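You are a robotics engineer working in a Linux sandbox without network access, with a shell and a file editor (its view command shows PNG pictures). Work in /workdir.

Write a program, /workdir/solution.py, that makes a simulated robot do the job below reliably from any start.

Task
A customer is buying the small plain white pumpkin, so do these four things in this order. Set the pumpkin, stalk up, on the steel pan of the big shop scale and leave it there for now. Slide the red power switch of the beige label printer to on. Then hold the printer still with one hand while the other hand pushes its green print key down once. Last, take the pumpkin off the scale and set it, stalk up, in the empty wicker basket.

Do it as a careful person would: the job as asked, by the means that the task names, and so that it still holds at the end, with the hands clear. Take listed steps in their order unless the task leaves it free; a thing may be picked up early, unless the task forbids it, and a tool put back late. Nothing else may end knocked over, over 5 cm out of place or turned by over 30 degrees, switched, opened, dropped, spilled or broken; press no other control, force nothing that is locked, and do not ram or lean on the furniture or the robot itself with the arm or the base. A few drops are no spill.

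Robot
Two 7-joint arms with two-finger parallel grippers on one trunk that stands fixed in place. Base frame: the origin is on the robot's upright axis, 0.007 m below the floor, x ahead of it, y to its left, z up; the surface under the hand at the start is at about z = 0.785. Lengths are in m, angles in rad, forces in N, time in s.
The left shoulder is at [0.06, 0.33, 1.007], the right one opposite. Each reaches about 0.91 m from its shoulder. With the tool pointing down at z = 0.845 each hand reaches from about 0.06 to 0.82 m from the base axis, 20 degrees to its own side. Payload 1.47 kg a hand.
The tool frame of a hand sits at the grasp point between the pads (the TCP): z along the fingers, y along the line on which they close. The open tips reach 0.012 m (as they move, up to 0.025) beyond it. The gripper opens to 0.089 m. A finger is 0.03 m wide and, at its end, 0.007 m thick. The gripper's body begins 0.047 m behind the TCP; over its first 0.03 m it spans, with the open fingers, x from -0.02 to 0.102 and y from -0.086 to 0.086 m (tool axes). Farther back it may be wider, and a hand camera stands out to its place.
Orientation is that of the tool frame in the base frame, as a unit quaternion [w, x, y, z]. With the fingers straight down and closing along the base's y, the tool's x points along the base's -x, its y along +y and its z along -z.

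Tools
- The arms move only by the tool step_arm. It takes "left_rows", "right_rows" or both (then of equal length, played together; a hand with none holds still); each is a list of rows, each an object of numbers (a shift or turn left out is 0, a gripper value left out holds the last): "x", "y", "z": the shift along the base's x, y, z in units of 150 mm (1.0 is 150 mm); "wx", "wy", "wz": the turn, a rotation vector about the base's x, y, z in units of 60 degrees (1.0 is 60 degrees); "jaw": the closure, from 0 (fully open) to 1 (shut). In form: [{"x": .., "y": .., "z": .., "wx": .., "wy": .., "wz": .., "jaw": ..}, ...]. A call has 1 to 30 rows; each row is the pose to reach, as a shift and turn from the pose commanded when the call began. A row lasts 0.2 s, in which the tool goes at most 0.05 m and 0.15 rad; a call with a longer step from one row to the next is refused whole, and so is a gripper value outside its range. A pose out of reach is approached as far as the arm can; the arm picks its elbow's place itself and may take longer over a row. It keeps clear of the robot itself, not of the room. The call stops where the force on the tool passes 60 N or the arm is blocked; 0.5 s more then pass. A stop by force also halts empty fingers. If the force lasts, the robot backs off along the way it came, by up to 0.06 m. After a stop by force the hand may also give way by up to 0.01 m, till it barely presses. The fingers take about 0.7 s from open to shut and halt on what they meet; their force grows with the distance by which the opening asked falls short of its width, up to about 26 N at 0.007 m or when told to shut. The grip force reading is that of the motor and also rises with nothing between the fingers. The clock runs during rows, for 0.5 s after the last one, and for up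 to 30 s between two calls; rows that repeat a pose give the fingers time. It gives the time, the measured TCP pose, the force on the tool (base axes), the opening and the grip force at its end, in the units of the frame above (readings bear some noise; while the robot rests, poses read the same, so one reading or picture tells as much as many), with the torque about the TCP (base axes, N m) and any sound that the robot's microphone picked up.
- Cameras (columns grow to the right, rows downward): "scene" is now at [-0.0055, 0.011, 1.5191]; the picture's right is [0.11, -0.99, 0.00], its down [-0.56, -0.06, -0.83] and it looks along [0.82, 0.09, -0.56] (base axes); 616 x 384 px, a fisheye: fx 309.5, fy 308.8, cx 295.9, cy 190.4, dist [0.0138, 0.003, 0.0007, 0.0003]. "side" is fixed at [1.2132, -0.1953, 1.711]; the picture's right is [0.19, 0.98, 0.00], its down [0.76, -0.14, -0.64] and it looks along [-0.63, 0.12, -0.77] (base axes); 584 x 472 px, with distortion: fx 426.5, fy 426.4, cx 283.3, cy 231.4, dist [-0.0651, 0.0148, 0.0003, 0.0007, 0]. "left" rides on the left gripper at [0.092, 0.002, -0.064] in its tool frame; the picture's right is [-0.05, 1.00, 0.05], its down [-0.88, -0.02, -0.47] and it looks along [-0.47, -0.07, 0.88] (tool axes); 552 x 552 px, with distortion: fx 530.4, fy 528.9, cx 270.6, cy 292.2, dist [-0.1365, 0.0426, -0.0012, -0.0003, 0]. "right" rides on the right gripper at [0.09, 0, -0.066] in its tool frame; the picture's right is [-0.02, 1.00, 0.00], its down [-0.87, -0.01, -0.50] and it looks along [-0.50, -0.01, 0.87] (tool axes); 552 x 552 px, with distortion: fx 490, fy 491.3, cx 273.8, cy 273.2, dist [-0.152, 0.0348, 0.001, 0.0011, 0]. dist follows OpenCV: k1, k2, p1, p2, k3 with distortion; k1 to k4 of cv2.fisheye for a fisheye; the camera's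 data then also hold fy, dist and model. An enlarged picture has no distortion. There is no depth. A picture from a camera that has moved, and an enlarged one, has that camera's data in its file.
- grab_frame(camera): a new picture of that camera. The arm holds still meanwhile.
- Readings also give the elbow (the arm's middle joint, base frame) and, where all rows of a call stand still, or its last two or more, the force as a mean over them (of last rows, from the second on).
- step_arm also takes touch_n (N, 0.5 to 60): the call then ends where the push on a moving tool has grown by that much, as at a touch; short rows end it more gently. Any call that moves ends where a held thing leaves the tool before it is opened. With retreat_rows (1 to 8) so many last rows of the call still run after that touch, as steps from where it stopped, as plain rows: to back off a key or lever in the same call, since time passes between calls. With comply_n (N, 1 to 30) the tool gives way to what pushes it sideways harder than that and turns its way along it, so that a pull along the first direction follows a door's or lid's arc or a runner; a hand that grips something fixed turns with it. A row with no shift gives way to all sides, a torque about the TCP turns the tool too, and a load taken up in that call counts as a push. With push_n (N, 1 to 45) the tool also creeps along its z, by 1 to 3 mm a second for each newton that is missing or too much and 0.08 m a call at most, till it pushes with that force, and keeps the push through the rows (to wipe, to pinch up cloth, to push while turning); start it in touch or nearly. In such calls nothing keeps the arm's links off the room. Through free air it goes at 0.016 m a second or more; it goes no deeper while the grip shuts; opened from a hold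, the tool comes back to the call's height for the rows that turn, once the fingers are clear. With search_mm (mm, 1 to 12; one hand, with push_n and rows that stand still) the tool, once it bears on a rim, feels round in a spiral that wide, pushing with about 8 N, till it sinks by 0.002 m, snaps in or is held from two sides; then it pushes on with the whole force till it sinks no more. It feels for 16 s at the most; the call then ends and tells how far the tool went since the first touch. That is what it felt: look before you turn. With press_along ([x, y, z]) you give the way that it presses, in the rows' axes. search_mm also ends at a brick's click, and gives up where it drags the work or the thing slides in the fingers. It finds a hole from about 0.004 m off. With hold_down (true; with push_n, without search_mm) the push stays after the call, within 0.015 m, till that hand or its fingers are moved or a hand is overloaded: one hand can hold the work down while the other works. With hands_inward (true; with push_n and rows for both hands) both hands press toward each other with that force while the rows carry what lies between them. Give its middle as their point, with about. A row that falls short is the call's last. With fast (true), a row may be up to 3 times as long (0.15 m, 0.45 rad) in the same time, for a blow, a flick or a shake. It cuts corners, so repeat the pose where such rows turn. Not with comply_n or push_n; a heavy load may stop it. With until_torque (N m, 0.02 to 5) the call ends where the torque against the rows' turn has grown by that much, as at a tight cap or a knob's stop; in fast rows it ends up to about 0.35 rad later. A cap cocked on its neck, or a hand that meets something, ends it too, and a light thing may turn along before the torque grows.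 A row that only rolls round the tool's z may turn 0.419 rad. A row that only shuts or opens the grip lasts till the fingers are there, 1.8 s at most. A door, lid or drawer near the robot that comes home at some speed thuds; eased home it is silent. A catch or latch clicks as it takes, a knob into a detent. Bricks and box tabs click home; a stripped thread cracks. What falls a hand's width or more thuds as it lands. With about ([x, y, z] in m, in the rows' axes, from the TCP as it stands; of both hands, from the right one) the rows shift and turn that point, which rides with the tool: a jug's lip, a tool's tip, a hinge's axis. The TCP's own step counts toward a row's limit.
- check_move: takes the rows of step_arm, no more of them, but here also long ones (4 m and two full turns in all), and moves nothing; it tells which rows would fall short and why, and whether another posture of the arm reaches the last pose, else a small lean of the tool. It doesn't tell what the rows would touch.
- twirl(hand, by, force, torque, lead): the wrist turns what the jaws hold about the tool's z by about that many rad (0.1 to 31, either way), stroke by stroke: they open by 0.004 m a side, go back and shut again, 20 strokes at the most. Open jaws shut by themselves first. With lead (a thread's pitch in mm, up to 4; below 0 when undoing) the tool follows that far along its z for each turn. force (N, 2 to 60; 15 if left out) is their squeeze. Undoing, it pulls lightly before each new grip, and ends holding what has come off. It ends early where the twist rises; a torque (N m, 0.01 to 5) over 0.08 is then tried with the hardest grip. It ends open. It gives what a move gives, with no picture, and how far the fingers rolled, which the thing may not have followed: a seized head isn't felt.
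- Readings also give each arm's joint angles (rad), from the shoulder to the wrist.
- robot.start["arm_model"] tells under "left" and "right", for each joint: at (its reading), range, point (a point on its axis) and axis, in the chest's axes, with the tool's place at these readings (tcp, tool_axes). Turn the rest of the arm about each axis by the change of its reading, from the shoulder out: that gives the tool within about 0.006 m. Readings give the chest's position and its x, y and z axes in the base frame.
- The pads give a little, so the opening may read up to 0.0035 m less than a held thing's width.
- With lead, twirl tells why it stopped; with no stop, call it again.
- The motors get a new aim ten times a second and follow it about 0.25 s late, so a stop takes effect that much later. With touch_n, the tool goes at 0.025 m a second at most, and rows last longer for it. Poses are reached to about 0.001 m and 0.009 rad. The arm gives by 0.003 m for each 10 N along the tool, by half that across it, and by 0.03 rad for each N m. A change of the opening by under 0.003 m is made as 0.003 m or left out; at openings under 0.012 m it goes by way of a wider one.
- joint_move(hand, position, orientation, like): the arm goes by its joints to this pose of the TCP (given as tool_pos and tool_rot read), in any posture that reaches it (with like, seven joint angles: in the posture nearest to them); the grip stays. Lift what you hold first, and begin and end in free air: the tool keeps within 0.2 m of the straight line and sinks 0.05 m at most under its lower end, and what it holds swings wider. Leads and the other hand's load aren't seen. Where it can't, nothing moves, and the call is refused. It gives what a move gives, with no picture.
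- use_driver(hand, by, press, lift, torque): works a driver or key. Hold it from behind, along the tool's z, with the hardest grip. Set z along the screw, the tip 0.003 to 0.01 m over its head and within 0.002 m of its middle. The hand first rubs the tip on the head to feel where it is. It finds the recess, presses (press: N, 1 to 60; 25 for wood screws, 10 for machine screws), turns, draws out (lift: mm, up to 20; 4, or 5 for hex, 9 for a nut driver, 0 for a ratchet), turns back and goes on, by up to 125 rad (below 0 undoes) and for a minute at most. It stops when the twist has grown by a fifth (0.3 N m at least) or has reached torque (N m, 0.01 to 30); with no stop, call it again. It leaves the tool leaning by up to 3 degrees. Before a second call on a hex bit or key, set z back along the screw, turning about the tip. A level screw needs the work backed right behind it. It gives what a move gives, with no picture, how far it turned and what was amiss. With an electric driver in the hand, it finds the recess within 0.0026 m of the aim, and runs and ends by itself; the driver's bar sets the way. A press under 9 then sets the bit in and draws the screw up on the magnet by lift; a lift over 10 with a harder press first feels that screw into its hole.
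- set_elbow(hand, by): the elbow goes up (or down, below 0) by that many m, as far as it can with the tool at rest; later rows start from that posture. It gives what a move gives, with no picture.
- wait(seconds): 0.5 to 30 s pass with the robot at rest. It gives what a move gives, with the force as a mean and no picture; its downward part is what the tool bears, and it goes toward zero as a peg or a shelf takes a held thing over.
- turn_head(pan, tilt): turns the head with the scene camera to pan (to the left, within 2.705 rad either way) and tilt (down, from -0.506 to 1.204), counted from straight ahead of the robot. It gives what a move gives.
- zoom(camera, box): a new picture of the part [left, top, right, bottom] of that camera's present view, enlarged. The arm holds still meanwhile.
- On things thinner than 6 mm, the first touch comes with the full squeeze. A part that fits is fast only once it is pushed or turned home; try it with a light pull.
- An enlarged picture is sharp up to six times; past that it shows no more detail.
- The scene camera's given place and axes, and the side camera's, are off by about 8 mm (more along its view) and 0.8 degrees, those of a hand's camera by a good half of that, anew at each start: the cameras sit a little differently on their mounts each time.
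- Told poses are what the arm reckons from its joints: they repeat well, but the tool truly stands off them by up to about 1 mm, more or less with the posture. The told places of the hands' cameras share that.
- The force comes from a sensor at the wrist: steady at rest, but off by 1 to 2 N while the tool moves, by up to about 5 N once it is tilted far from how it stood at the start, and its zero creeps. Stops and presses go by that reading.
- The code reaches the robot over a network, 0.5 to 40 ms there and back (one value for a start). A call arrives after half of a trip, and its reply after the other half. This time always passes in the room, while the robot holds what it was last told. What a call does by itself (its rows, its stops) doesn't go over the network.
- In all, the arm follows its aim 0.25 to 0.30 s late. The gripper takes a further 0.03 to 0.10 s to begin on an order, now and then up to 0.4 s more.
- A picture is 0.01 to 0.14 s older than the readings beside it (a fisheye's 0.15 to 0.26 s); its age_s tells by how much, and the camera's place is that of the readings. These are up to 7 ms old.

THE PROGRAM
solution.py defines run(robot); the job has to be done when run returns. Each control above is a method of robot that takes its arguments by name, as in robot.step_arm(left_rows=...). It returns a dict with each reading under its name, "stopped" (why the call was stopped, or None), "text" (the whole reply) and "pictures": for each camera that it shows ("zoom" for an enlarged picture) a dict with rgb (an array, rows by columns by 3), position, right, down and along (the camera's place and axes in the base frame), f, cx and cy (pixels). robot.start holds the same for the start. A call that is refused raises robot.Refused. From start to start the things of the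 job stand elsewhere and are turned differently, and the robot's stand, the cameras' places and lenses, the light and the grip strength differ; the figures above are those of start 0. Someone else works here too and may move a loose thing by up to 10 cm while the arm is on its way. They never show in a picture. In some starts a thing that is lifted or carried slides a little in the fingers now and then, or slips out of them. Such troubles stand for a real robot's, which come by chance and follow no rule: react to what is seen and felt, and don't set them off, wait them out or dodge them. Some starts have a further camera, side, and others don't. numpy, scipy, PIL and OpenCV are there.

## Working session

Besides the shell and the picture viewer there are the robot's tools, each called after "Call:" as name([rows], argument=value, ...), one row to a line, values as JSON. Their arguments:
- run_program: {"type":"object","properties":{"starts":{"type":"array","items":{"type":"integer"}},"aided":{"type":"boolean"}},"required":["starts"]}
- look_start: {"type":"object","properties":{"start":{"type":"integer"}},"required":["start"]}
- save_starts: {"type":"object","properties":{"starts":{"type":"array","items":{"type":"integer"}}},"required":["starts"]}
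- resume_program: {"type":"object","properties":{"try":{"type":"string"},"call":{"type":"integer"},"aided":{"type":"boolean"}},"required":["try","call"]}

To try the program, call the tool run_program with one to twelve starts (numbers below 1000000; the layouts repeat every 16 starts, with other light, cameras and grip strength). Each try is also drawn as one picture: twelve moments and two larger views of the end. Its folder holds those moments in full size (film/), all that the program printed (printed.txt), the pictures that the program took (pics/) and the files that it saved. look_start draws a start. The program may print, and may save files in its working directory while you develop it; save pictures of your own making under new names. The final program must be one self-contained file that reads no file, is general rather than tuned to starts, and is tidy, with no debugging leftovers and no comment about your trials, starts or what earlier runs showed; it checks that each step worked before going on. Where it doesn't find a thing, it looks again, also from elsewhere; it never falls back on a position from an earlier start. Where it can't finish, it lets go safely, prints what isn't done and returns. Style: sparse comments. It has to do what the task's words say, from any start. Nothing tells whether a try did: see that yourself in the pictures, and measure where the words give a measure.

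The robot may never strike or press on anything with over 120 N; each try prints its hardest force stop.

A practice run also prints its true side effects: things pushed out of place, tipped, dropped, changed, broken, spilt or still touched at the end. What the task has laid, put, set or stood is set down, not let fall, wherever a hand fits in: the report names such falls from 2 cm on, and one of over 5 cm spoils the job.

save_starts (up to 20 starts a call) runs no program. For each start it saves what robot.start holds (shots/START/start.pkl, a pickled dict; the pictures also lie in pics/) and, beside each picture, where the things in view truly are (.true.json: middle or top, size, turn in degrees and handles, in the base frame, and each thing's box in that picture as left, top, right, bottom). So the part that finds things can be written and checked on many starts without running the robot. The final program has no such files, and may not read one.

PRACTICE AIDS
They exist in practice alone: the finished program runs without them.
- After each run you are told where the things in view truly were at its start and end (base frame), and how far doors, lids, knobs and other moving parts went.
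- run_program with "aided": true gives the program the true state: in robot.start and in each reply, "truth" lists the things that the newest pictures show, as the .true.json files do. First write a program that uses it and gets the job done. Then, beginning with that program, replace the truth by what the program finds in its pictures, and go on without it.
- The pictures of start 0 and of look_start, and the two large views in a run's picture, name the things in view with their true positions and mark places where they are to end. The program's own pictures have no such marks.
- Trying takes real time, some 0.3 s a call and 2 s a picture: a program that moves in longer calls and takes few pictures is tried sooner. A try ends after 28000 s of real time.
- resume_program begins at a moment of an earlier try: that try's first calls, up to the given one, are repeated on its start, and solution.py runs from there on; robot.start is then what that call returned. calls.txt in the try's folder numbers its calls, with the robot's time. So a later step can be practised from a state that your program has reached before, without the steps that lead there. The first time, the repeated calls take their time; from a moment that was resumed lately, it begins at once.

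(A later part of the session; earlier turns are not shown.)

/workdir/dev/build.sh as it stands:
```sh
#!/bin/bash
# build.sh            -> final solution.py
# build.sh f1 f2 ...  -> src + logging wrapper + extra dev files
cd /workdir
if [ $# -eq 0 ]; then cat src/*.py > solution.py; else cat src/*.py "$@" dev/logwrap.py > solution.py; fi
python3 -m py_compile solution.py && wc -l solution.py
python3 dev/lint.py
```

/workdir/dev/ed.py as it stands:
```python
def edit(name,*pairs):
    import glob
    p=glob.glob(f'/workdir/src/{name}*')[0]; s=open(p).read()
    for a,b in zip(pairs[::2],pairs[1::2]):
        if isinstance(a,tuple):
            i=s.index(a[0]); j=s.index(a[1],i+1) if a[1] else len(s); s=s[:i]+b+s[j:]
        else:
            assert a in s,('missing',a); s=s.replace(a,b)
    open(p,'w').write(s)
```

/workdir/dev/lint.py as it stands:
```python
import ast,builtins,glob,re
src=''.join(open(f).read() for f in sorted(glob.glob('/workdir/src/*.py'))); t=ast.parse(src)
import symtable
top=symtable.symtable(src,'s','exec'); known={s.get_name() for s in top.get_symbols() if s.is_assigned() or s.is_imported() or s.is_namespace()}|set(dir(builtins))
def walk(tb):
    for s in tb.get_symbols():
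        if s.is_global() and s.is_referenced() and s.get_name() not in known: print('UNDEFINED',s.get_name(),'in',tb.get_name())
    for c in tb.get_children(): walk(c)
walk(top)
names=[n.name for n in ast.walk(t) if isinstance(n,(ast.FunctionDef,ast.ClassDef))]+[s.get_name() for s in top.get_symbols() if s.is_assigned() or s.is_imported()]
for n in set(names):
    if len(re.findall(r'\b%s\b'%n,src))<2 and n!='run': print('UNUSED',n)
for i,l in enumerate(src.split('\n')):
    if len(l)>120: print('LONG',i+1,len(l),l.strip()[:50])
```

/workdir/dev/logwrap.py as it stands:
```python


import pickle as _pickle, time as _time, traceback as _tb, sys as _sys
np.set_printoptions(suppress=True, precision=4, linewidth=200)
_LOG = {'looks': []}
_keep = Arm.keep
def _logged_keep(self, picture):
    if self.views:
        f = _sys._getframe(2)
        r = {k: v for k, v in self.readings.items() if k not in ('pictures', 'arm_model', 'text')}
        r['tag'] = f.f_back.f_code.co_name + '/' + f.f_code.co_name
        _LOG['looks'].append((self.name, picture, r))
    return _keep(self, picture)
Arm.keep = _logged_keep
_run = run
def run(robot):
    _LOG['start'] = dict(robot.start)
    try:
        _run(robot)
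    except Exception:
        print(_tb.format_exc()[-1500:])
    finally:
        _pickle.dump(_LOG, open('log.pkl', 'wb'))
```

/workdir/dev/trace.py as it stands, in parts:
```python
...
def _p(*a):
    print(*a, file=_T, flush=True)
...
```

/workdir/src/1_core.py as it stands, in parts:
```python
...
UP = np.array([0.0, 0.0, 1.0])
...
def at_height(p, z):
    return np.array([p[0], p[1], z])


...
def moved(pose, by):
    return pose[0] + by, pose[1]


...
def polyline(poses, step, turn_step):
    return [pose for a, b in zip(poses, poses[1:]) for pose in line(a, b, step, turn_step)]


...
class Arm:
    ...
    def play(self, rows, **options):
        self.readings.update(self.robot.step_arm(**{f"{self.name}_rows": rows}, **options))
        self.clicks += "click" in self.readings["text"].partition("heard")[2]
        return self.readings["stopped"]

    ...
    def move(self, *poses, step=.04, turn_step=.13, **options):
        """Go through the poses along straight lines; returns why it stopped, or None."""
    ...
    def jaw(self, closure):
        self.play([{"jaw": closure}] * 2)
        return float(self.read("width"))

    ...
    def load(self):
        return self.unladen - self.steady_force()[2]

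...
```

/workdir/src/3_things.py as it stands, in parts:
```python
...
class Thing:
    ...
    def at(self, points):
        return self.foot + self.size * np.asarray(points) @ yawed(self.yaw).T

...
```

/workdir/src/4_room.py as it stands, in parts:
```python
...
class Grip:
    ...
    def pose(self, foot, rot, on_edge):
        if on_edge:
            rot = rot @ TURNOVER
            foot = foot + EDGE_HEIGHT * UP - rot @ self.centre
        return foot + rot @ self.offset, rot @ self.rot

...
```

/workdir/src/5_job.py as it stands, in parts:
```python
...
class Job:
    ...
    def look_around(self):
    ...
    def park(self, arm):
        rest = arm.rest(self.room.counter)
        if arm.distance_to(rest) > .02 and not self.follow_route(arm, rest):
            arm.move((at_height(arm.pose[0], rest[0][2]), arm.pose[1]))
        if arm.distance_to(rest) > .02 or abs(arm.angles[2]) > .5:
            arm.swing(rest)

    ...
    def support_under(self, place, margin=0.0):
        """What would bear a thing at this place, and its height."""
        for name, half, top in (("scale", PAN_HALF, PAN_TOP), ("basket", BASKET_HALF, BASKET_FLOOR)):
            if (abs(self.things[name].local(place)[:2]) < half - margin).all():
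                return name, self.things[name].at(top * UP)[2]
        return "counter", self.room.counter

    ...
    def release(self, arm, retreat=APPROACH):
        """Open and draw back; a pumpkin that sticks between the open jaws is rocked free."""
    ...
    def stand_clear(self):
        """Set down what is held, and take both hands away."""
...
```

View /workdir/dev/m.png

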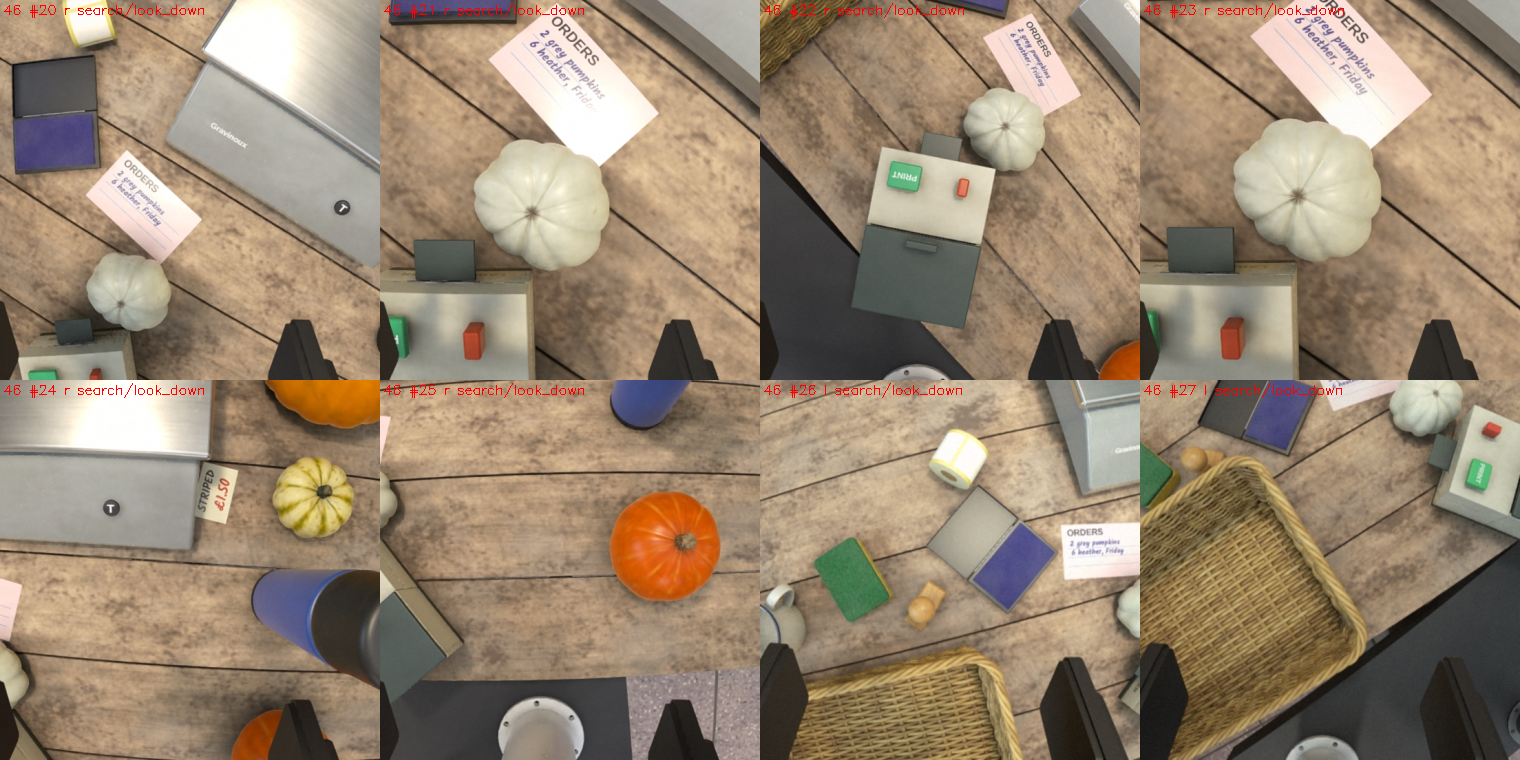

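```bash
cd /workdir/dev && python3 - <<'E'
from ed import edit
edit('4','lift, margin = .002, 0','lift, margin = .004, 0')
edit('5',
('        arm.move(path[0], step=.002, touch_n=5)','            self.things["pumpkin"].foot = at_height(arm.pose[0]'),'''        wedged = arm.move(path[0], step=.002, touch_n=5)
        if arm.jaw(.07 if wedged else 1) > .04:
            short = arm.pose[0] - path[0][0]
            arm.move(*[moved(pose, short) for pose in path[1:]], step=.005, turn_step=.08, touch_n=15)
''')
edit('1','from scipy.spatial import cKDTree\n','')
E
cat > exp_drop.py <<'E'


def run(robot):
    job = Job(robot); rng = np.random.default_rng(int(1e4 * robot.start['left_tool_pos'][0]) + _SEED); state = dict(drop=False)
    carry = Job.carry
    def truth():
        t = [t for t in robot.grab_frame(camera='scene').get('truth', []) if t.get('name') == 'white pumpkin']
        return t and (t[0]['centre'][:2], round(t[0]['centre'][2] - job.room.counter, 3).item(), t[0]['tilt'])
    def dropping(self, arm, path, goal):
        if not state['drop']:
            return carry(self, arm, path, goal)
        state['drop'] = False
        fine = polyline([arm.pose] + path[1:-1], .01, .06); k = rng.integers(len(fine) // 6, len(fine))
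        rows = arm.rows(polyline([arm.pose] + fine[1:k + 1:2], .021, .125))
        if len(rows) > 8:
            arm.move(*fine[1:k - 11:2], step=.021, turn_step=.125); rows = arm.rows(polyline([arm.pose] + fine[k - 10:k + 1:2], .025, .14))
        for r in rows[-3:]: r['jaw'] = 0
        arm.play(rows); at = arm.pose[0] - self.room.counter * UP
        arm.play([{'z': 0.0}] * 8)
        if arm.load() > 1.2:
            arm.jaw(1); print('stuck'); return carry(self, arm, [arm.pose] * 4 + fine[k::2] + path[-3:], goal)
        self.things['pumpkin'].foot = at_height(arm.pose[0], self.support_under(arm.pose[0])[1])
        self.release(arm); self.park(arm); t = truth()
        print('DROP', at.round(2), '->', t); _p('DROP', at, t)
        return False
    Job.carry = dropping
    job.look_around()
    try:
        for step in [job.weigh, job.pack] * _ROUNDS:
            state['drop'] = True; step()
    except Trouble as e:
        print('FAILED', e, truth())
    job.stand_clear()
_SEED, _ROUNDS = 0, 3
E
cd .. && dev/build.sh dev/trace.py dev/exp_drop.py
```

```text
1514 solution.py
LONG 688 126 probes = pumpkin.at(pumpkin.face.eye + grid(shifts
LONG 1130 121 feet = {tuple(foot) for spot in (middle, here) for
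```

Call:
run_program(starts=[1,2,3,11,12,4], aided=true)

```text
start 1: the program ran to its end; ended at 1315 s after 702 calls; force stops 0; side effects: ink pad was pushed out of place; picture: runs/027_start1/film.png
truly, at the start (base frame, m): white pumpkin middle [0.515, -0.358, 0.741], turned -121.0 degrees; shop scale pan top [0.84, -0.03, 0.81], turned -84.0 degrees; power switch of the label printer middle [0.432, 0.083, 0.791], slid to -0.0 (shut 0.0, open 0.015); label printer middle [0.375, 0.1, 0.747], turned 119.0 degrees; print key middle [0.398, 0.145, 0.79], slid to -0.0 (shut 0.0, open 0.004); basket top [0.334, 0.401, 0.719], turned -84.0 degrees; lid of the label printer middle [0.332, 0.076, 0.787], turned to -0.0 degrees (shut 0.0, open 105.0); wicker basket middle [0.334, 0.401, 0.768], turned -84.0 degrees; rubber stamp middle [0.51, 0.363, 0.748], turned -56.0 degrees; ink pad middle [0.572, 0.242, 0.718], turned -79.0 degrees; lid of the ink pad middle [0.639, 0.255, 0.713], turned to 180.0 degrees (shut 0.0, open 180.0); sponge middle [0.62, 0.399, 0.727]; order card middle [0.571, 0.065, 0.712], turned -95.0 degrees; shop scale tare button middle [0.693, -0.102, 0.772], slid to -0.0 (shut 0.0, open 0.002)
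truly, at the end (base frame, m): white pumpkin middle [0.353, 0.403, 0.749], turned 136.0 degrees; shop scale pan top [0.84, -0.03, 0.81], turned -84.0 degrees; power switch of the label printer middle [0.432, 0.083, 0.791], slid to -0.0 (shut 0.0, open 0.015); label printer middle [0.375, 0.1, 0.747], turned 119.0 degrees; print key middle [0.398, 0.145, 0.79], slid to -0.0 (shut 0.0, open 0.004); basket top [0.334, 0.401, 0.719], turned -84.0 degrees; flask cup middle [0.477, -0.521, 0.929], turned 104.0 degrees; vacuum flask middle [0.477, -0.521, 0.83], turned 104.0 degrees; lid middle [0.584, 0.715, 0.811], turned -31.0 degrees
truly, parts that move: power switch of the label printer slides from 0 (shut) to 15 (open) mm: -0 at the start, -0 to -0 on the way, -0 at the end; print key slides from 0 (shut) to 4 (open) mm: -0 at the start, -0 to -0 on the way, -0 at the end; lid of the label printer turns from 0 (shut) to 105 (open) degrees: -0 at the start, -0 to -0 on the way, -0 at the end; lid of the ink pad turns from 0 (shut) to 180 (open) degrees: 180 at the start, 180 to 180 on the way, 180 at the end; shop scale tare button slides from 0 (shut) to 2 (open) mm: -0 at the start, -0 to -0 on the way, -0 at the end
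DROP [ 0.55 -0.32  0.07] -> ([0.53, -0.315], 0.029, 7)
DROP [0.71 0.04 0.17] -> ([0.414, -0.014], 0.029, 7)
DROP [0.6  0.13 0.18] -> ([0.554, 0.026], 0.03, 4)
DROP [0.37 0.36 0.17] -> ([0.349, 0.336], 0.037, 7)
DROP [0.38 0.35 0.17] -> ([0.336, 0.434], 0.037, 7)
DROP [0.7  0.12 0.17] -> ([0.803, -0.003], 0.128, 7)

start 2: the program ran to its end; ended at 1444 s after 754 calls; force stops 0; side effects: white tipped; order card was pushed out of place; white was dropped, not set down; picture: runs/027_start2/film.png
truly, at the start (base frame, m): white pumpkin middle [0.458, -0.196, 0.754], turned 92.0 degrees; shop scale pan top [0.777, -0.153, 0.825], turned -89.0 degrees; power switch of the label printer middle [0.235, -0.104, 0.805], slid to 0.0 (shut 0.0, open 0.015); label printer middle [0.275, -0.15, 0.76], turned -94.0 degrees; print key middle [0.23, -0.176, 0.804], slid to -0.0 (shut 0.0, open 0.004); basket top [0.287, 0.234, 0.731], turned -92.0 degrees; lid of the label printer middle [0.325, -0.153, 0.801], turned to -0.0 degrees (shut 0.0, open 105.0); onion squash middle [0.497, -0.414, 0.786], turned -94.0 degrees; ink pad middle [0.495, 0.12, 0.73], turned -101.0 degrees; flask cup middle [0.841, 0.134, 0.947], turned 50.0 degrees
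truly, at the end (base frame, m): white pumpkin middle [0.45, -0.068, 0.754], turned 160.0 degrees; shop scale pan top [0.777, -0.153, 0.825], turned -89.0 degrees; power switch of the label printer middle [0.235, -0.104, 0.805], slid to 0.0 (shut 0.0, open 0.015); label printer middle [0.274, -0.151, 0.76], turned -95.0 degrees; print key middle [0.229, -0.176, 0.804], slid to -0.0 (shut 0.0, open 0.004); basket top [0.288, 0.223, 0.731], turned -92.0 degrees; lid middle [0.558, 0.634, 0.826], turned -89.0 degrees; seed tub middle [0.558, 0.634, 0.775], turned -89.0 degrees
truly, parts that move: power switch of the label printer slides from 0 (shut) to 15 (open) mm: 0 at the start, 0 to 0 on the way, 0 at the end; print key slides from 0 (shut) to 4 (open) mm: -0 at the start, -0 to -0 on the way, -0 at the end; lid of the label printer turns from 0 (shut) to 105 (open) degrees: -0 at the start, -0 to -0 on the way, -0 at the end; shop scale tare button slides from 0 (shut) to 2 (open) mm: -0 at the start, -0 to -0 on the way, -0 at the end; lid of the ink pad turns from 0 (shut) to 180 (open) degrees: 180 at the start, 180 to 180 on the way, 180 at the end; plant mister trigger turns from 0 (shut) to 20 (open) degrees: -0 at the start, -0 to -0 on the way, -0 at the end
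DROP [ 0.5  -0.19  0.09] -> ([0.466, -0.184], 0.03, 7)
DROP [ 0.6  -0.03  0.16] -> ([0.373, -0.055], 0.03, 7)
DROP [0.52 0.05 0.17] -> ([0.491, 0.041], 0.03, 7)
FAILED the pumpkin doesn't get there ([0.45, -0.068], 0.03, 170)

start 3: the program ran to its end; ended at 1240 s after 640 calls; force stops 0; side effects: white tipped; picture: runs/027_start3/film.png
truly, at the start (base frame, m): white pumpkin middle [0.333, -0.283, 0.744], turned -2.0 degrees; shop scale pan top [0.789, -0.221, 0.813], turned -92.0 degrees; power switch of the label printer middle [0.286, -0.118, 0.794], slid to -0.0 (shut 0.0, open 0.015); label printer middle [0.33, -0.16, 0.749], turned -89.0 degrees; print key middle [0.288, -0.189, 0.793], slid to -0.0 (shut 0.0, open 0.004); basket top [0.351, 0.297, 0.721], turned 88.0 degrees; lid of the label printer middle [0.379, -0.158, 0.79], turned to -0.0 degrees (shut 0.0, open 105.0); shop scale tare button middle [0.633, -0.273, 0.775], slid to -0.0 (shut 0.0, open 0.002); order card middle [0.533, -0.09, 0.714], turned -103.0 degrees
truly, at the end (base frame, m): white pumpkin middle [0.772, 0.117, 0.743], turned -13.0 degrees; shop scale pan top [0.789, -0.221, 0.813], turned -92.0 degrees; power switch of the label printer middle [0.287, -0.12, 0.794], slid to 0.0 (shut 0.0, open 0.015); label printer middle [0.329, -0.162, 0.749], turned -90.0 degrees; print key middle [0.287, -0.191, 0.793], slid to -0.0 (shut 0.0, open 0.004); basket top [0.351, 0.298, 0.721], turned 88.0 degrees; lid middle [0.561, 0.597, 0.815], turned -95.0 degrees
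truly, parts that move: power switch of the label printer slides from 0 (shut) to 15 (open) mm: -0 at the start, -0 to -0 on the way, 0 at the end; print key slides from 0 (shut) to 4 (open) mm: -0 at the start, -0 to -0 on the way, -0 at the end; lid of the label printer turns from 0 (shut) to 105 (open) degrees: -0 at the start, -0 to -0 on the way, -0 at the end; shop scale tare button slides from 0 (shut) to 2 (open) mm: -0 at the start, -0 to -0 on the way, -0 at the end; lid of the ink pad turns from 0 (shut) to 180 (open) degrees: 179.9 at the start, 179.6 to 179.9 on the way, 179.6 at the end; plant mister trigger turns from 0 (shut) to 20 (open) degrees: -0 at the start, -0 to -0 on the way, -0 at the end; seed scale tare button slides from 0 (shut) to 2 (open) mm: -0 at the start, -0 to -0 on the way, -0 at the end
DROP [ 0.4  -0.28  0.12] -> ([0.413, -0.299], 0.03, 7)
DROP [ 0.63 -0.05  0.16] -> ([0.395, -0.057], 0.03, 7)
DROP [ 0.62 -0.02  0.17] -> ([0.381, 0.391], 0.037, 171)
FAILED the pumpkin doesn't get there ([0.772, 0.117], 0.029, 171)

start 11: the program ran to its end; ended at 1435 s after 776 calls; force stops 0; side effects: white tipped; ink pad was pushed out of place; stamp was pushed out of place; white was dropped, not set down; picture: runs/027_start11/film.png
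truly, at the start (base frame, m): white pumpkin middle [0.317, -0.251, 0.776], turned 125.0 degrees; shop scale pan top [0.825, -0.246, 0.848], turned -97.0 degrees; power switch of the label printer middle [0.363, 0.05, 0.828], slid to -0.0 (shut 0.0, open 0.016); label printer middle [0.412, 0.012, 0.782], turned -82.0 degrees; print key middle [0.373, -0.023, 0.827], slid to -0.0 (shut 0.0, open 0.004); basket top [0.434, 0.288, 0.753], turned -97.0 degrees; lid of the label printer middle [0.462, 0.02, 0.823], turned to -0.0 degrees (shut 0.0, open 105.0); wicker basket middle [0.434, 0.288, 0.804], turned -97.0 degrees; rubber stamp middle [0.587, 0.176, 0.784], turned -65.0 degrees; ink pad middle [0.633, 0.055, 0.752], turned -103.0 degrees
truly, at the end (base frame, m): white pumpkin middle [0.533, -0.079, 0.776], turned 165.0 degrees; shop scale pan top [0.825, -0.246, 0.848], turned -97.0 degrees; power switch of the label printer middle [0.362, 0.05, 0.828], slid to -0.0 (shut 0.0, open 0.016); label printer middle [0.412, 0.013, 0.782], turned -82.0 degrees; print key middle [0.373, -0.022, 0.827], slid to -0.0 (shut 0.0, open 0.004); basket top [0.434, 0.288, 0.753], turned -97.0 degrees; acorn squash middle [0.409, 0.621, 0.794], turned -52.0 degrees; funnel middle [0.437, -0.497, 0.806], turned -83.0 degrees
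truly, parts that move: power switch of the label printer slides from 0 (shut) to 16 (open) mm: -0 at the start, -0 to -0 on the way, -0 at the end; print key slides from 0 (shut) to 4 (open) mm: -0 at the start, -0 to -0 on the way, -0 at the end; lid of the label printer turns from 0 (shut) to 105 (open) degrees: -0 at the start, -0 to -0 on the way, -0 at the end; shop scale tare button slides from 0 (shut) to 2 (open) mm: -0 at the start, -0 to -0 on the way, -0 at the end; lid of the ink pad turns from 0 (shut) to 180 (open) degrees: 180 at the start, 180 to 180 on the way, 180 at the end
DROP [ 0.64 -0.25  0.15] -> ([0.546, -0.304], 0.031, 7)
DROP [ 0.65 -0.02  0.17] -> ([0.624, 0.006], 0.031, 7)
DROP [ 0.65 -0.07  0.16] -> ([0.637, -0.018], 0.031, 3)
DROP [ 0.72 -0.2   0.16] -> ([0.526, -0.187], 0.031, 7)
DROP [ 0.69 -0.13  0.16] -> ([0.533, -0.079], 0.031, 170)
FAILED the pumpkin doesn't get there ([0.533, -0.079], 0.031, 170)

start 12: the program ran to its end; ended at 511 s after 325 calls; force stops 0; side effects: white tipped; white is still touched; pressed on bench with the arm or base; picture: runs/027_start12/film.png
truly, at the start (base frame, m): white pumpkin middle [0.497, -0.185, 0.74], turned -99.0 degrees; shop scale pan top [0.833, -0.112, 0.809], turned -84.0 degrees; power switch of the label printer middle [0.298, 0.005, 0.79], slid to 0.0 (shut 0.0, open 0.015); label printer middle [0.355, -0.01, 0.746], turned -60.0 degrees; print key middle [0.333, -0.056, 0.789], slid to -0.0 (shut 0.0, open 0.004); basket top [0.349, 0.305, 0.718], turned -84.0 degrees; lid of the label printer middle [0.398, 0.014, 0.785], turned to -0.0 degrees (shut 0.0, open 105.0); rubber stamp middle [0.528, 0.212, 0.747], turned -19.0 degrees; wicker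 basket middle [0.349, 0.305, 0.767], turned -84.0 degrees; ink pad middle [0.588, 0.114, 0.717], turned -116.0 degrees; sponge middle [0.637, 0.319, 0.726]; order card middle [0.563, -0.018, 0.711], turned -95.0 degrees; lid of the ink pad middle [0.65, 0.084, 0.712], turned to 180.0 degrees (shut 0.0, open 180.0); enamel mug middle [0.581, 0.436, 0.748], turned 17.0 degrees; full label roll middle [0.725, 0.152, 0.739], turned -87.0 degrees
truly, at the end (base frame, m): white pumpkin middle [0.324, -0.684, 1.131], turned -157.0 degrees; shop scale pan top [0.833, -0.112, 0.809], turned -84.0 degrees; power switch of the label printer middle [0.298, 0.005, 0.79], slid to 0.0 (shut 0.0, open 0.015); label printer middle [0.355, -0.01, 0.746], turned -60.0 degrees; print key middle [0.333, -0.056, 0.789], slid to -0.0 (shut 0.0, open 0.004); basket top [0.349, 0.305, 0.718], turned -84.0 degrees; lid middle [0.585, 0.648, 0.81], turned -139.0 degrees
truly, parts that move: power switch of the label printer slides from 0 (shut) to 15 (open) mm: 0 at the start, 0 to 0 on the way, 0 at the end; print key slides from 0 (shut) to 4 (open) mm: -0 at the start, -0 to -0 on the way, -0 at the end; lid of the label printer turns from 0 (shut) to 105 (open) degrees: -0 at the start, -0 to -0 on the way, -0 at the end; lid of the ink pad turns from 0 (shut) to 180 (open) degrees: 180 at the start, 180 to 180 on the way, 180 at the end; shop scale tare button slides from 0 (shut) to 2 (open) mm: -0 at the start, -0 to -0 on the way, -0 at the end
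DROP [ 0.71 -0.16  0.17] -> ([0.444, -0.209], 0.029, 170)
FAILED nothing bears the pumpkin ([0.457, -0.358], 0.069, 78)

start 4: the program ran to its end; ended at 643 s after 397 calls; force stops 0; side effects: white tipped; picture: runs/027_start4/film.png
truly, at the start (base frame, m): white pumpkin middle [0.439, -0.296, 0.741], turned -26.0 degrees; shop scale pan top [0.795, -0.1, 0.809], turned -94.0 degrees; power switch of the label printer middle [0.332, 0.096, 0.79], slid to 0.0 (shut 0.0, open 0.015); label printer middle [0.375, 0.057, 0.746], turned -87.0 degrees; print key middle [0.335, 0.027, 0.789], slid to -0.0 (shut 0.0, open 0.004); basket top [0.396, 0.387, 0.719], turned -94.0 degrees; lid of the label printer middle [0.423, 0.059, 0.786], turned to -0.0 degrees (shut 0.0, open 105.0); wicker basket middle [0.396, 0.387, 0.767], turned -94.0 degrees; flask cup middle [0.73, 0.24, 0.926], turned -140.0 degrees; ink pad middle [0.561, 0.156, 0.718], turned -102.0 degrees; rubber stamp middle [0.567, 0.281, 0.748], turned -13.0 degrees; order card middle [0.549, 0.037, 0.712], turned -105.0 degrees
truly, at the end (base frame, m): white pumpkin middle [0.531, -0.066, 0.74], turned 136.0 degrees; shop scale pan top [0.795, -0.1, 0.809], turned -94.0 degrees; power switch of the label printer middle [0.331, 0.096, 0.79], slid to 0.0 (shut 0.0, open 0.015); label printer middle [0.374, 0.057, 0.746], turned -87.0 degrees; print key middle [0.334, 0.027, 0.789], slid to -0.0 (shut 0.0, open 0.004); basket top [0.396, 0.387, 0.719], turned -94.0 degrees; funnel middle [0.343, -0.473, 0.769], turned 66.0 degrees
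truly, parts that move: power switch of the label printer slides from 0 (shut) to 15 (open) mm: 0 at the start, 0 to 0 on the way, 0 at the end; print key slides from 0 (shut) to 4 (open) mm: -0 at the start, -0 to -0 on the way, -0 at the end; lid of the label printer turns from 0 (shut) to 105 (open) degrees: -0 at the start, -0 to -0 on the way, -0 at the end; shop scale tare button slides from 0 (shut) to 2 (open) mm: -0 at the start, -0 to -0 on the way, -0 at the end; lid of the ink pad turns from 0 (shut) to 180 (open) degrees: 180 at the start, 180 to 180 on the way, 180 at the end
DROP [ 0.74 -0.11  0.16] -> ([0.704, -0.13], 0.126, 7)
DROP [0.66 0.03 0.17] -> ([0.506, 0.036], 0.029, 173)
FAILED the pumpkin doesn't get there ([0.531, -0.066], 0.028, 171)
```

```bash
cd /workdir && ls && wc -l src/*.py && cat src/5_job.py
```

```text
__pycache__
dev
pics
runs
shots
solution.py
src
start0
  376 src/1_core.py
  136 src/2_survey.py
  222 src/3_things.py
  266 src/4_room.py
  401 src/5_job.py
 1401 total
# ---------------------------------------------------------------- the job

class Job:
    def __init__(self, robot):
        self.readings = dict(robot.start)
        self.arms = [Arm(robot, name, self.readings) for name in ("right", "left")]
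        self.room, self.things, self.jammed = None, {}, []

    def look_around(self):
        relief = survey(self.arms)
        counter, scale = relief.corner[2], find_scale(relief)
        printer = scale and find_printer(relief.views, counter, scale.size)
        basket = printer and find_basket(relief, printer.size)
        if not basket:
            raise Trouble("not all things of the job are to be seen")
        last = self.things.get("pumpkin")
        pumpkin = (best_of((found for support in (0, PAN_TOP * scale.size)
                            for found in find_pumpkins(relief.views, counter + support, printer.size)), .4)
                   or last or Thing(basket.foot, size=printer.size))
        pumpkin.size = (last or pumpkin).size
        self.room = Room(relief, scale=scale, basket=basket, printer=printer, pumpkin=pumpkin)
        self.things = self.room.things

    # ---- getting about

    def other(self, arm):
        return self.arms[arm is self.arms[0]]

    def other_balls(self, arm):
        other = self.other(arm)
        return other.chain.balls(other.angles, other.hand)

    def follow_route(self, arm, pose):
        for margin in (.05, .025, .008):
            path = self.room.route(arm.chain, arm.pose, pose, arm.hand, margin, self.other_balls(arm))
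            if path:
                rise = path[:1] if arm.distance_to(path[0]) > .002 else []
                legs = (rise, .02), (path[1:], .045), ([pose], .02)
                return all(arm.go(*leg, step=step) for leg, step in legs if leg)
        return False

    def travel(self, arm, pose):
        """Bring the empty hand to a pose, unwinding the arm if need be; False if there is no way."""
        there = not arm.wound and self.follow_route(arm, pose)
        if arm.wound:
            self.park(arm)
            there = self.follow_route(arm, pose)
        return there

    def park(self, arm):
        rest = arm.rest(self.room.counter)
        if arm.distance_to(rest) > .02 and not self.follow_route(arm, rest):
            arm.move((at_height(arm.pose[0], rest[0][2]), arm.pose[1]))
        if arm.distance_to(rest) > .02 or abs(arm.angles[2]) > .5:
            arm.swing(rest)

    def look_down(self, spot, height):
        """A picture from as nearly straight above a spot as a hand gets."""
        arms = sorted(self.arms, key=lambda arm: apart(arm.chain.shoulder, spot) + apart(arm.pose[0], spot))
        offsets = sorted(itertools.product((0, .02, .05, .1, .2), (0, .06, -.05, .13, .2)),
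                         key=lambda offset: 2 * offset[0] + abs(offset[1]))
        for (nearer, rise), arm, swivel in itertools.product(offsets, arms, (0, .7, -.7)):
            out = heading(spot - arm.chain.shoulder)
            pose = arm.viewing(spot + yawed(out) @ (-nearer, 0, height + rise), spot, out + swivel)
            if arm.chain.spare_reach(pose) > .008 and self.room.clearance(placed(OPEN_HAND, pose)) > .03:
                self.park(self.other(arm))
                if self.travel(arm, pose):
                    if arm.hand is not OPEN_HAND:
                        arm.jaw(0)
                    return arm.look()
        return None

    def search(self, name, find):
        """Find a thing anew from straight above it, looking over the whole counter if need be."""
        last = self.things[name].foot
        elsewhere = grid((.3, .55, .8), np.linspace(-.62, .62, 6), self.room.counter)
        for i, spot in enumerate([last, last, *sorted(elsewhere, key=partial(apart, last))]):
            for close in (i == 0, True, True):
                view = self.look_down(spot, .27 if close else .45)
                found = view and find(view)
                if not found:
                    break
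                if close and apart(found.foot, spot) < .02:
                    if found.fit < .6:
                        break
                    self.room.put(name, found)
                    return found, view
                spot = found.foot
        raise Trouble(f"the {name} is not to be found")

    # ---- the pumpkin

    def support_under(self, place, margin=0.0):
        """What would bear a thing at this place, and its height."""
        for name, half, top in (("scale", PAN_HALF, PAN_TOP), ("basket", BASKET_HALF, BASKET_FLOOR)):
            if (abs(self.things[name].local(place)[:2]) < half - margin).all():
                return name, self.things[name].at(top * UP)[2]
        return "counter", self.room.counter

    def pumpkin_in(self, view):
        """The pumpkin in a view from above. Off the counter, its apparent size tells how high it stands."""
        known, counter, guesses = self.things["pumpkin"], self.room.counter, []
        for support in (known.foot[2], *np.arange(counter, counter + .12, .07 * (view.place[2] - counter))):
            if not best_of(guesses, .75):
                guesses += find_pumpkins([view], support, known.size)
        found = best_of(guesses, .45)
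        if not found:
            return None
        farther, on_counter = known.size / found.size, (counter - view.place[2]) / (found.foot - view.place)[2]
        if abs(farther - on_counter) < .026 and self.support_under(found.foot)[0] == "counter":
            farther = on_counter
        return replace(found, foot=view.place + (found.foot - view.place) * farther, size=found.size * farther)

    def placings(self, feet, centre, spread):
        """The pumpkin at each of these feet and turned every way; the nearer to centre, the better."""
        return [replace(self.things["pumpkin"], foot=foot, yaw=yaw, fit=-(apart(foot, centre) / spread) ** 2)
                for foot in feet for yaw in np.arange(24) * np.pi / 12]

    def pan_site(self):
        scale = self.things["scale"]
        return self.placings(scale.at(grid((-.04, -.02, 0), np.linspace(-.07, .07, 5), PAN_TOP)), scale.foot, .09)

    def basket_site(self):
        basket = self.things["basket"]
        feet = basket.at(grid((-.025, 0, .025), np.linspace(-.06, .06, 5), BASKET_FLOOR))
        return self.placings(feet, basket.foot, .12)

    def counter_site(self):
        middle, here = self.things["scale"].foot * [.6, 0, 1], self.things["pumpkin"].foot
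        feet = {tuple(foot) for spot in (middle, here) for foot in sorted(self.room.bare, key=partial(apart, spot))[:12]}
        return self.placings(np.array(sorted(feet)), here, .4)

    def righting_site(self):
        site = [replace(placing, foot=placing.at((0, ROLL_OUT, 0)), on_edge=True) for placing in self.counter_site()]
        return [placing for placing in site if self.room.gap_at(placing.at(EDGE_HEIGHT * UP)) > .06]

    def sliding_site(self):
        """Placings on the surface that the pumpkin lies on, with nothing in between."""
        pumpkin = self.things["pumpkin"]
        site = {"scale": self.pan_site, "basket": self.basket_site, "counter": self.counter_site}
        start = pumpkin.at(.05 * UP)
        narrowest = min(self.room.gap_at(start), .045) - .004
        return [replace(p, fit=-10 * apart(p.foot, start) - abs(wrap(p.yaw - pumpkin.yaw)))
                for p in site[self.support_under(start)[0]]()
                if self.room.gap_at(np.linspace(start, at_height(p.foot, start[2]), 30)) > narrowest]

    def carry_path(self, arm, grip, goal):
        """Poses from where the pumpkin stands to goal, or None."""
        other = self.other(arm)
        parked = other.chain.balls(other.chain.posture(other.rest(self.room.counter)), OPEN_HAND)
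        start, end = grip.on(self.things["pumpkin"]), grip.on(goal)
        lifted, poised = moved(start, grip.lift * UP), moved(end, grip.lift * UP)
        route = self.room.route(arm.chain, lifted, poised, grip.loaded, grip.margin, parked, ["pumpkin"])
        if route and (grip.margin or max(pose[0][2] for pose in route) < lifted[0][2] + .015):
            return [start, lifted, *route, poised, end]
        return None

    def plan(self, site, later_site=None):
        """Bring a hand up to the pumpkin, to take it to a site: straight, by way of the counter, or sliding first."""
        pumpkin = self.things["pumpkin"]
        firm = [Grip(pumpkin, *way) for way in itertools.product(WIDTHS, (1, -1), TILTS)]
        firm = [grip for grip in firm if grip.cost < np.inf]
        for grip in firm:
            grip.cost += 2 * sum(grip.lean <= lean + 4 + 10 * (lean < 10) for lean in self.jammed)
        shallow = [ShoulderGrip(pumpkin, i * np.pi / 8, tilt) for i in range(16) for tilt in (0, .3)]
        for grips, first, then in ((firm, site, later_site), (firm, self.counter_site, site),
                                   (shallow, self.sliding_site, self.counter_site)):
            placings = on_the_way(self.room, self.arms, firm, first(), then and then())
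            for arm, grip, goal in transfers(self.room, self.arms, grips, pumpkin, placings) if placings else ():
                path = self.carry_path(arm, grip, goal)
                if path:
                    self.park(self.other(arm))
                    if self.travel(arm, backed(path[0], APPROACH)) and arm.reaches(path):
                        return arm, grip, path, goal
        raise Trouble("no hand can get at the pumpkin")

    def bring_pumpkin(self, onto, *sites):
        carried = False
        for attempt in range(12):
            pumpkin, view = self.search("pumpkin", self.pumpkin_in)
            name, level = self.support_under(pumpkin.foot, .04)
            if carried and name == onto and pumpkin.face is STALK_UP:
                if abs(pumpkin.foot[2] - level) > .02 or (onto == "basket" and not amid_wicker(view, pumpkin)):
                    raise Trouble(f"the {onto} is no longer where it was")
                return
            arm, grip, path, goal = self.plan(*sites) if pumpkin.face is STALK_UP else self.plan(self.righting_site)
            arm.jaw(0)
            arm.unladen, carried = arm.steady_force()[2], False
            if isinstance(grip, ShoulderGrip):
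                self.slide(arm, path)
            elif self.pick(arm, grip, .0035 + .0007 * attempt):
                carried = self.carry(arm, path, goal)
        raise Trouble("the pumpkin doesn't get there")

    def slide(self, arm, path):
        wedged = arm.move(path[0], step=.002, touch_n=5)
        if arm.jaw(.07 if wedged else 1) > .04:
            short = arm.pose[0] - path[0][0]
            arm.move(*[moved(pose, short) for pose in path[1:]], step=.005, turn_step=.08, touch_n=15)
            self.things["pumpkin"].foot = at_height(arm.pose[0], self.support_under(arm.pose[0])[1])
        self.release(arm)

    def pick(self, arm, grip, tolerance):
        """Take the pumpkin just off its support. Jaws that close too far hold it only by its shoulder."""
        pumpkin = self.things["pumpkin"]
        pose = grip.on(pumpkin)
        if not arm.move(backed(pose, .06), step=.005, touch_n=4) and eye_in_place(arm.look(), pumpkin):
            if not arm.move(backed(pose, .018), step=.004, touch_n=5) or arm.distance_to(pose) < .025:
                arm.move(backed(pose, -.005), step=.0012, touch_n=6)
            if (pose[0] - arm.pose[0]) @ pose[1][:, 2] > .005:
                self.jammed.append(grip.lean)
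            elif arm.jaw(1) > grip.width - tolerance:
                arm.shift(.012 * UP, step=.004)
                if arm.read("width") > grip.width - tolerance and arm.load() > .6:
                    return True
                self.set_down(arm, pose[0][2])
        self.release(arm)
        return False

    def carry(self, arm, path, goal):
        """Carry the pumpkin along a path and set it down; False if it slips out."""
        width, weight = arm.read("width"), arm.unladen - arm.read("mean force")[2]
        stopped = (arm.move(path[1], step=.007) or arm.move(path[2], step=.02)
                   or arm.move(*path[3:-2], step=.02, turn_step=.12) or arm.distance_to(path[-3]) > .02
                   or arm.move(path[-2], step=.005, touch_n=5))
        if stopped and arm.read("width") > width - .02:
            passed = np.argmin([arm.distance_to(pose) for pose in path])
            path = path[max(passed - 1, 1)::-1]
            arm.move(*path[:-1], step=.02, turn_step=.12)
        force, held = arm.steady_force()[2], arm.read("width") > width - .02
        arm.unladen = force + weight * held
        if held:
            self.set_down(arm, path[-1][0][2])
        held = arm.read("width") > width - .02
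        foot = backed(arm.pose, ROLL_OUT * goal.on_edge)[0]
        self.things["pumpkin"].foot = at_height(foot, self.support_under(foot)[1])
        self.release(arm, APPROACH + ROLL_OUT * goal.on_edge)
        if held and stopped:
            raise Trouble("the way with the pumpkin is barred")
        return held

    def set_down(self, arm, z):
        """Lower the load till it is borne, at a TCP height of about z."""
        for i in range(30):
            if arm.load() < .4:
                return
            if i % 3 == 0:
                arm.move((at_height(arm.pose[0], z - .015), arm.pose[1]), step=.0012, touch_n=2)
            arm.shift(-.0012 * UP)
        raise Trouble("nothing bears the pumpkin")

    def release(self, arm, retreat=APPROACH):
        """Open and draw back; a pumpkin that sticks between the open jaws is rocked free."""
        arm.jaw(0)
        start = arm.pose
        for _ in range(10):
            place, rot = arm.pose
            arm.move(backed(arm.pose, .008), step=.003)
            if arm.load() > .9:
                arm.move(*[(place - .0008 * i * rot[:, 2], turn(angle * rot[:, 1]) @ rot)
                           for i, angle in enumerate((0, .12, -.12, .12, -.12, 0))], step=.003, turn_step=.08)
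            elif arm.distance_to(start) > .014:
                break
        arm.move(backed(start, retreat), step=.007)

    def weigh(self):
        self.bring_pumpkin("scale", self.pan_site, self.basket_site)

    def pack(self):
        self.bring_pumpkin("basket", self.basket_site)

    # ---- the printer

    def printer_in(self, view):
        known = self.things["printer"]
        return find_printer([view], self.room.counter, known.size, known)

    def printer_stands(self, arm):
        """Whether this arm's camera sees the printer where it was found."""
        printer = self.things["printer"]
        now = printer.fitted(partial(printer_score, arm.look(), .003), .001)
        return now.fit > .3 and apart(now.at(KEY), printer.at(KEY)) < .008

    def poise(self, contact):
        if not self.printer_stands(contact.arm):
            return False
        contact.idle = contact.arm.steady_force()
        return not contact.arm.move(contact.poised, step=.005, touch_n=3)

    def take_hold(self, hold, force):
        """Stand the fingers against the printer's side, or press them on its top with this force."""
        arm = hold.arm
        if not hold.way[2]:
            arm.move(hold.pose, step=.002, touch_n=3)
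        elif arm.shift(-.016 * UP, step=.0012, touch_n=3) and abs(hold.offset[2]) < .005:
            for _ in range(12):
                if hold.ease(force):
                    break
        else:
            return False
        hold.pose = arm.pose
        return True

    def push_home(self, hold, work, stroke, running):
        """Push a control till, late in its stroke, it resists more than while it ran."""
        arm, clicks = work.arm, work.arm.clicks
        arm.move(work.pose, step=.002)
        for _ in range(45):
            stopped = arm.shift((.002 + work.offset @ work.way) * work.way - work.offset)
            push, gone = -work.force @ work.way, (work.offset - hold.offset) @ work.way
            if arm.clicks > clicks:
                running = min(running, push)
            elif gone < .55 * stroke:
                running = max(running, push)
            if push > running + 5:
                return True
            if stopped or np.linalg.norm(work.force) > 50 or gone > stroke + .006:
                break
            if np.linalg.norm(hold.offset) > .0015:
                hold.arm.shift(-hold.offset)
        return arm.clicks > clicks

    def let_go(self, hold, work):
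        """Take the strain off both hands together where they oppose each other, then draw them away."""
        for contacts in [(work, hold)] if hold.way @ work.way < -.5 else [(work,), (hold,)]:
            contacts = [contact for contact in contacts if contact.idle is not None]
            for _ in range(15):
                if all([contact.ease(0) for contact in contacts]):
                    break
            for contact in contacts:
                contact.arm.shift(-STANDOFF * contact.way, step=.003)
                contact.arm.move(backed(contact.arm.pose, APPROACH), step=.02)

    def work_printer(self, holds, push, stroke, hold_force, least_force):
        """Hold the printer with one hand and push a control home with the other; False if that didn't work."""
        for hold, work in two_handed(self.room, self.arms, holds, push, stroke):
            self.park(work.arm)
            hold.arm.jaw(1)
            work.arm.jaw(1)
            if self.travel(hold.arm, backed(hold.poised, APPROACH)):
                break
        else:
            raise Trouble("both hands can't get at the printer")
        done = (self.poise(hold) and self.take_hold(hold, hold_force)
                and self.travel(work.arm, backed(work.poised, APPROACH)) and self.poise(work)
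                and self.push_home(hold, work, stroke, least_force))
        self.let_go(hold, work)
        return done

    def switch_on(self):
        for force in (0, 0, 12, 24, 36, None):
            printer, view = self.search("printer", self.printer_in)
            if (switch_travel(view, printer) or 0) > .85:
                return
            if force is None:
                raise Trouble("the switch doesn't go to on")
            way, rots = yawed(printer.yaw)[:, 1], finger_postures(printer.yaw)
            holds = [pushing(rots, printer.at(FAR_WALL), -way), pressing(rots, printer.at((.011, .015, PRINTER_TOP)))]
            self.work_printer(holds, pushing(rots, printer.at(SWITCH_SIDE), way),
                              SWITCH_STROKE * printer.size, 30, force)

    def print_label(self):
        for _ in range(5):
            printer, _ = self.search("printer", self.printer_in)
            rots = finger_postures(printer.yaw)
            holds = [pressing(rots, spot) for spot in printer.at(grid(.011, (-.015, -.04), PRINTER_TOP))]
            if self.work_printer(holds, pressing(rots, printer.at(KEY)), KEY_STROKE * printer.size, 14, 15):
                return
        raise Trouble("the print key doesn't go down")

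    def stand_clear(self):
        """Set down what is held, and take both hands away."""
        for arm in self.arms:
            with suppress(Trouble, arm.robot.Refused):
                if self.room and arm.read("width") > .03 and arm.read("grip_force") > 5:
                    self.set_down(arm, self.room.counter)
                    self.release(arm)
                elif self.room and self.room.clearance(placed(arm.hand, arm.pose)) < .02:
                    arm.move(backed(arm.pose, APPROACH), step=.01)
        for arm in sorted(self.arms, key=lambda arm: -arm.side * arm.pose[0][1]) if self.room else ():
            with suppress(Trouble, arm.robot.Refused):
                self.park(arm)


def run(robot):
    job = Job(robot)
    steps = {"setting the pumpkin on the scale": job.weigh, "switching the printer on": job.switch_on,
             "pushing the print key": job.print_label, "setting the pumpkin in the basket": job.pack}
    for _ in range(4):
        try:
            job.look_around()
            for name in list(steps):
                steps[name]()
                del steps[name]
        except (Trouble, robot.Refused) as trouble:
            print(f"Held up: {trouble}.")
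        job.stand_clear()
        if not steps:
            print("Done.")
            return
    print(f"Not done: {', '.join(steps)}.")
```

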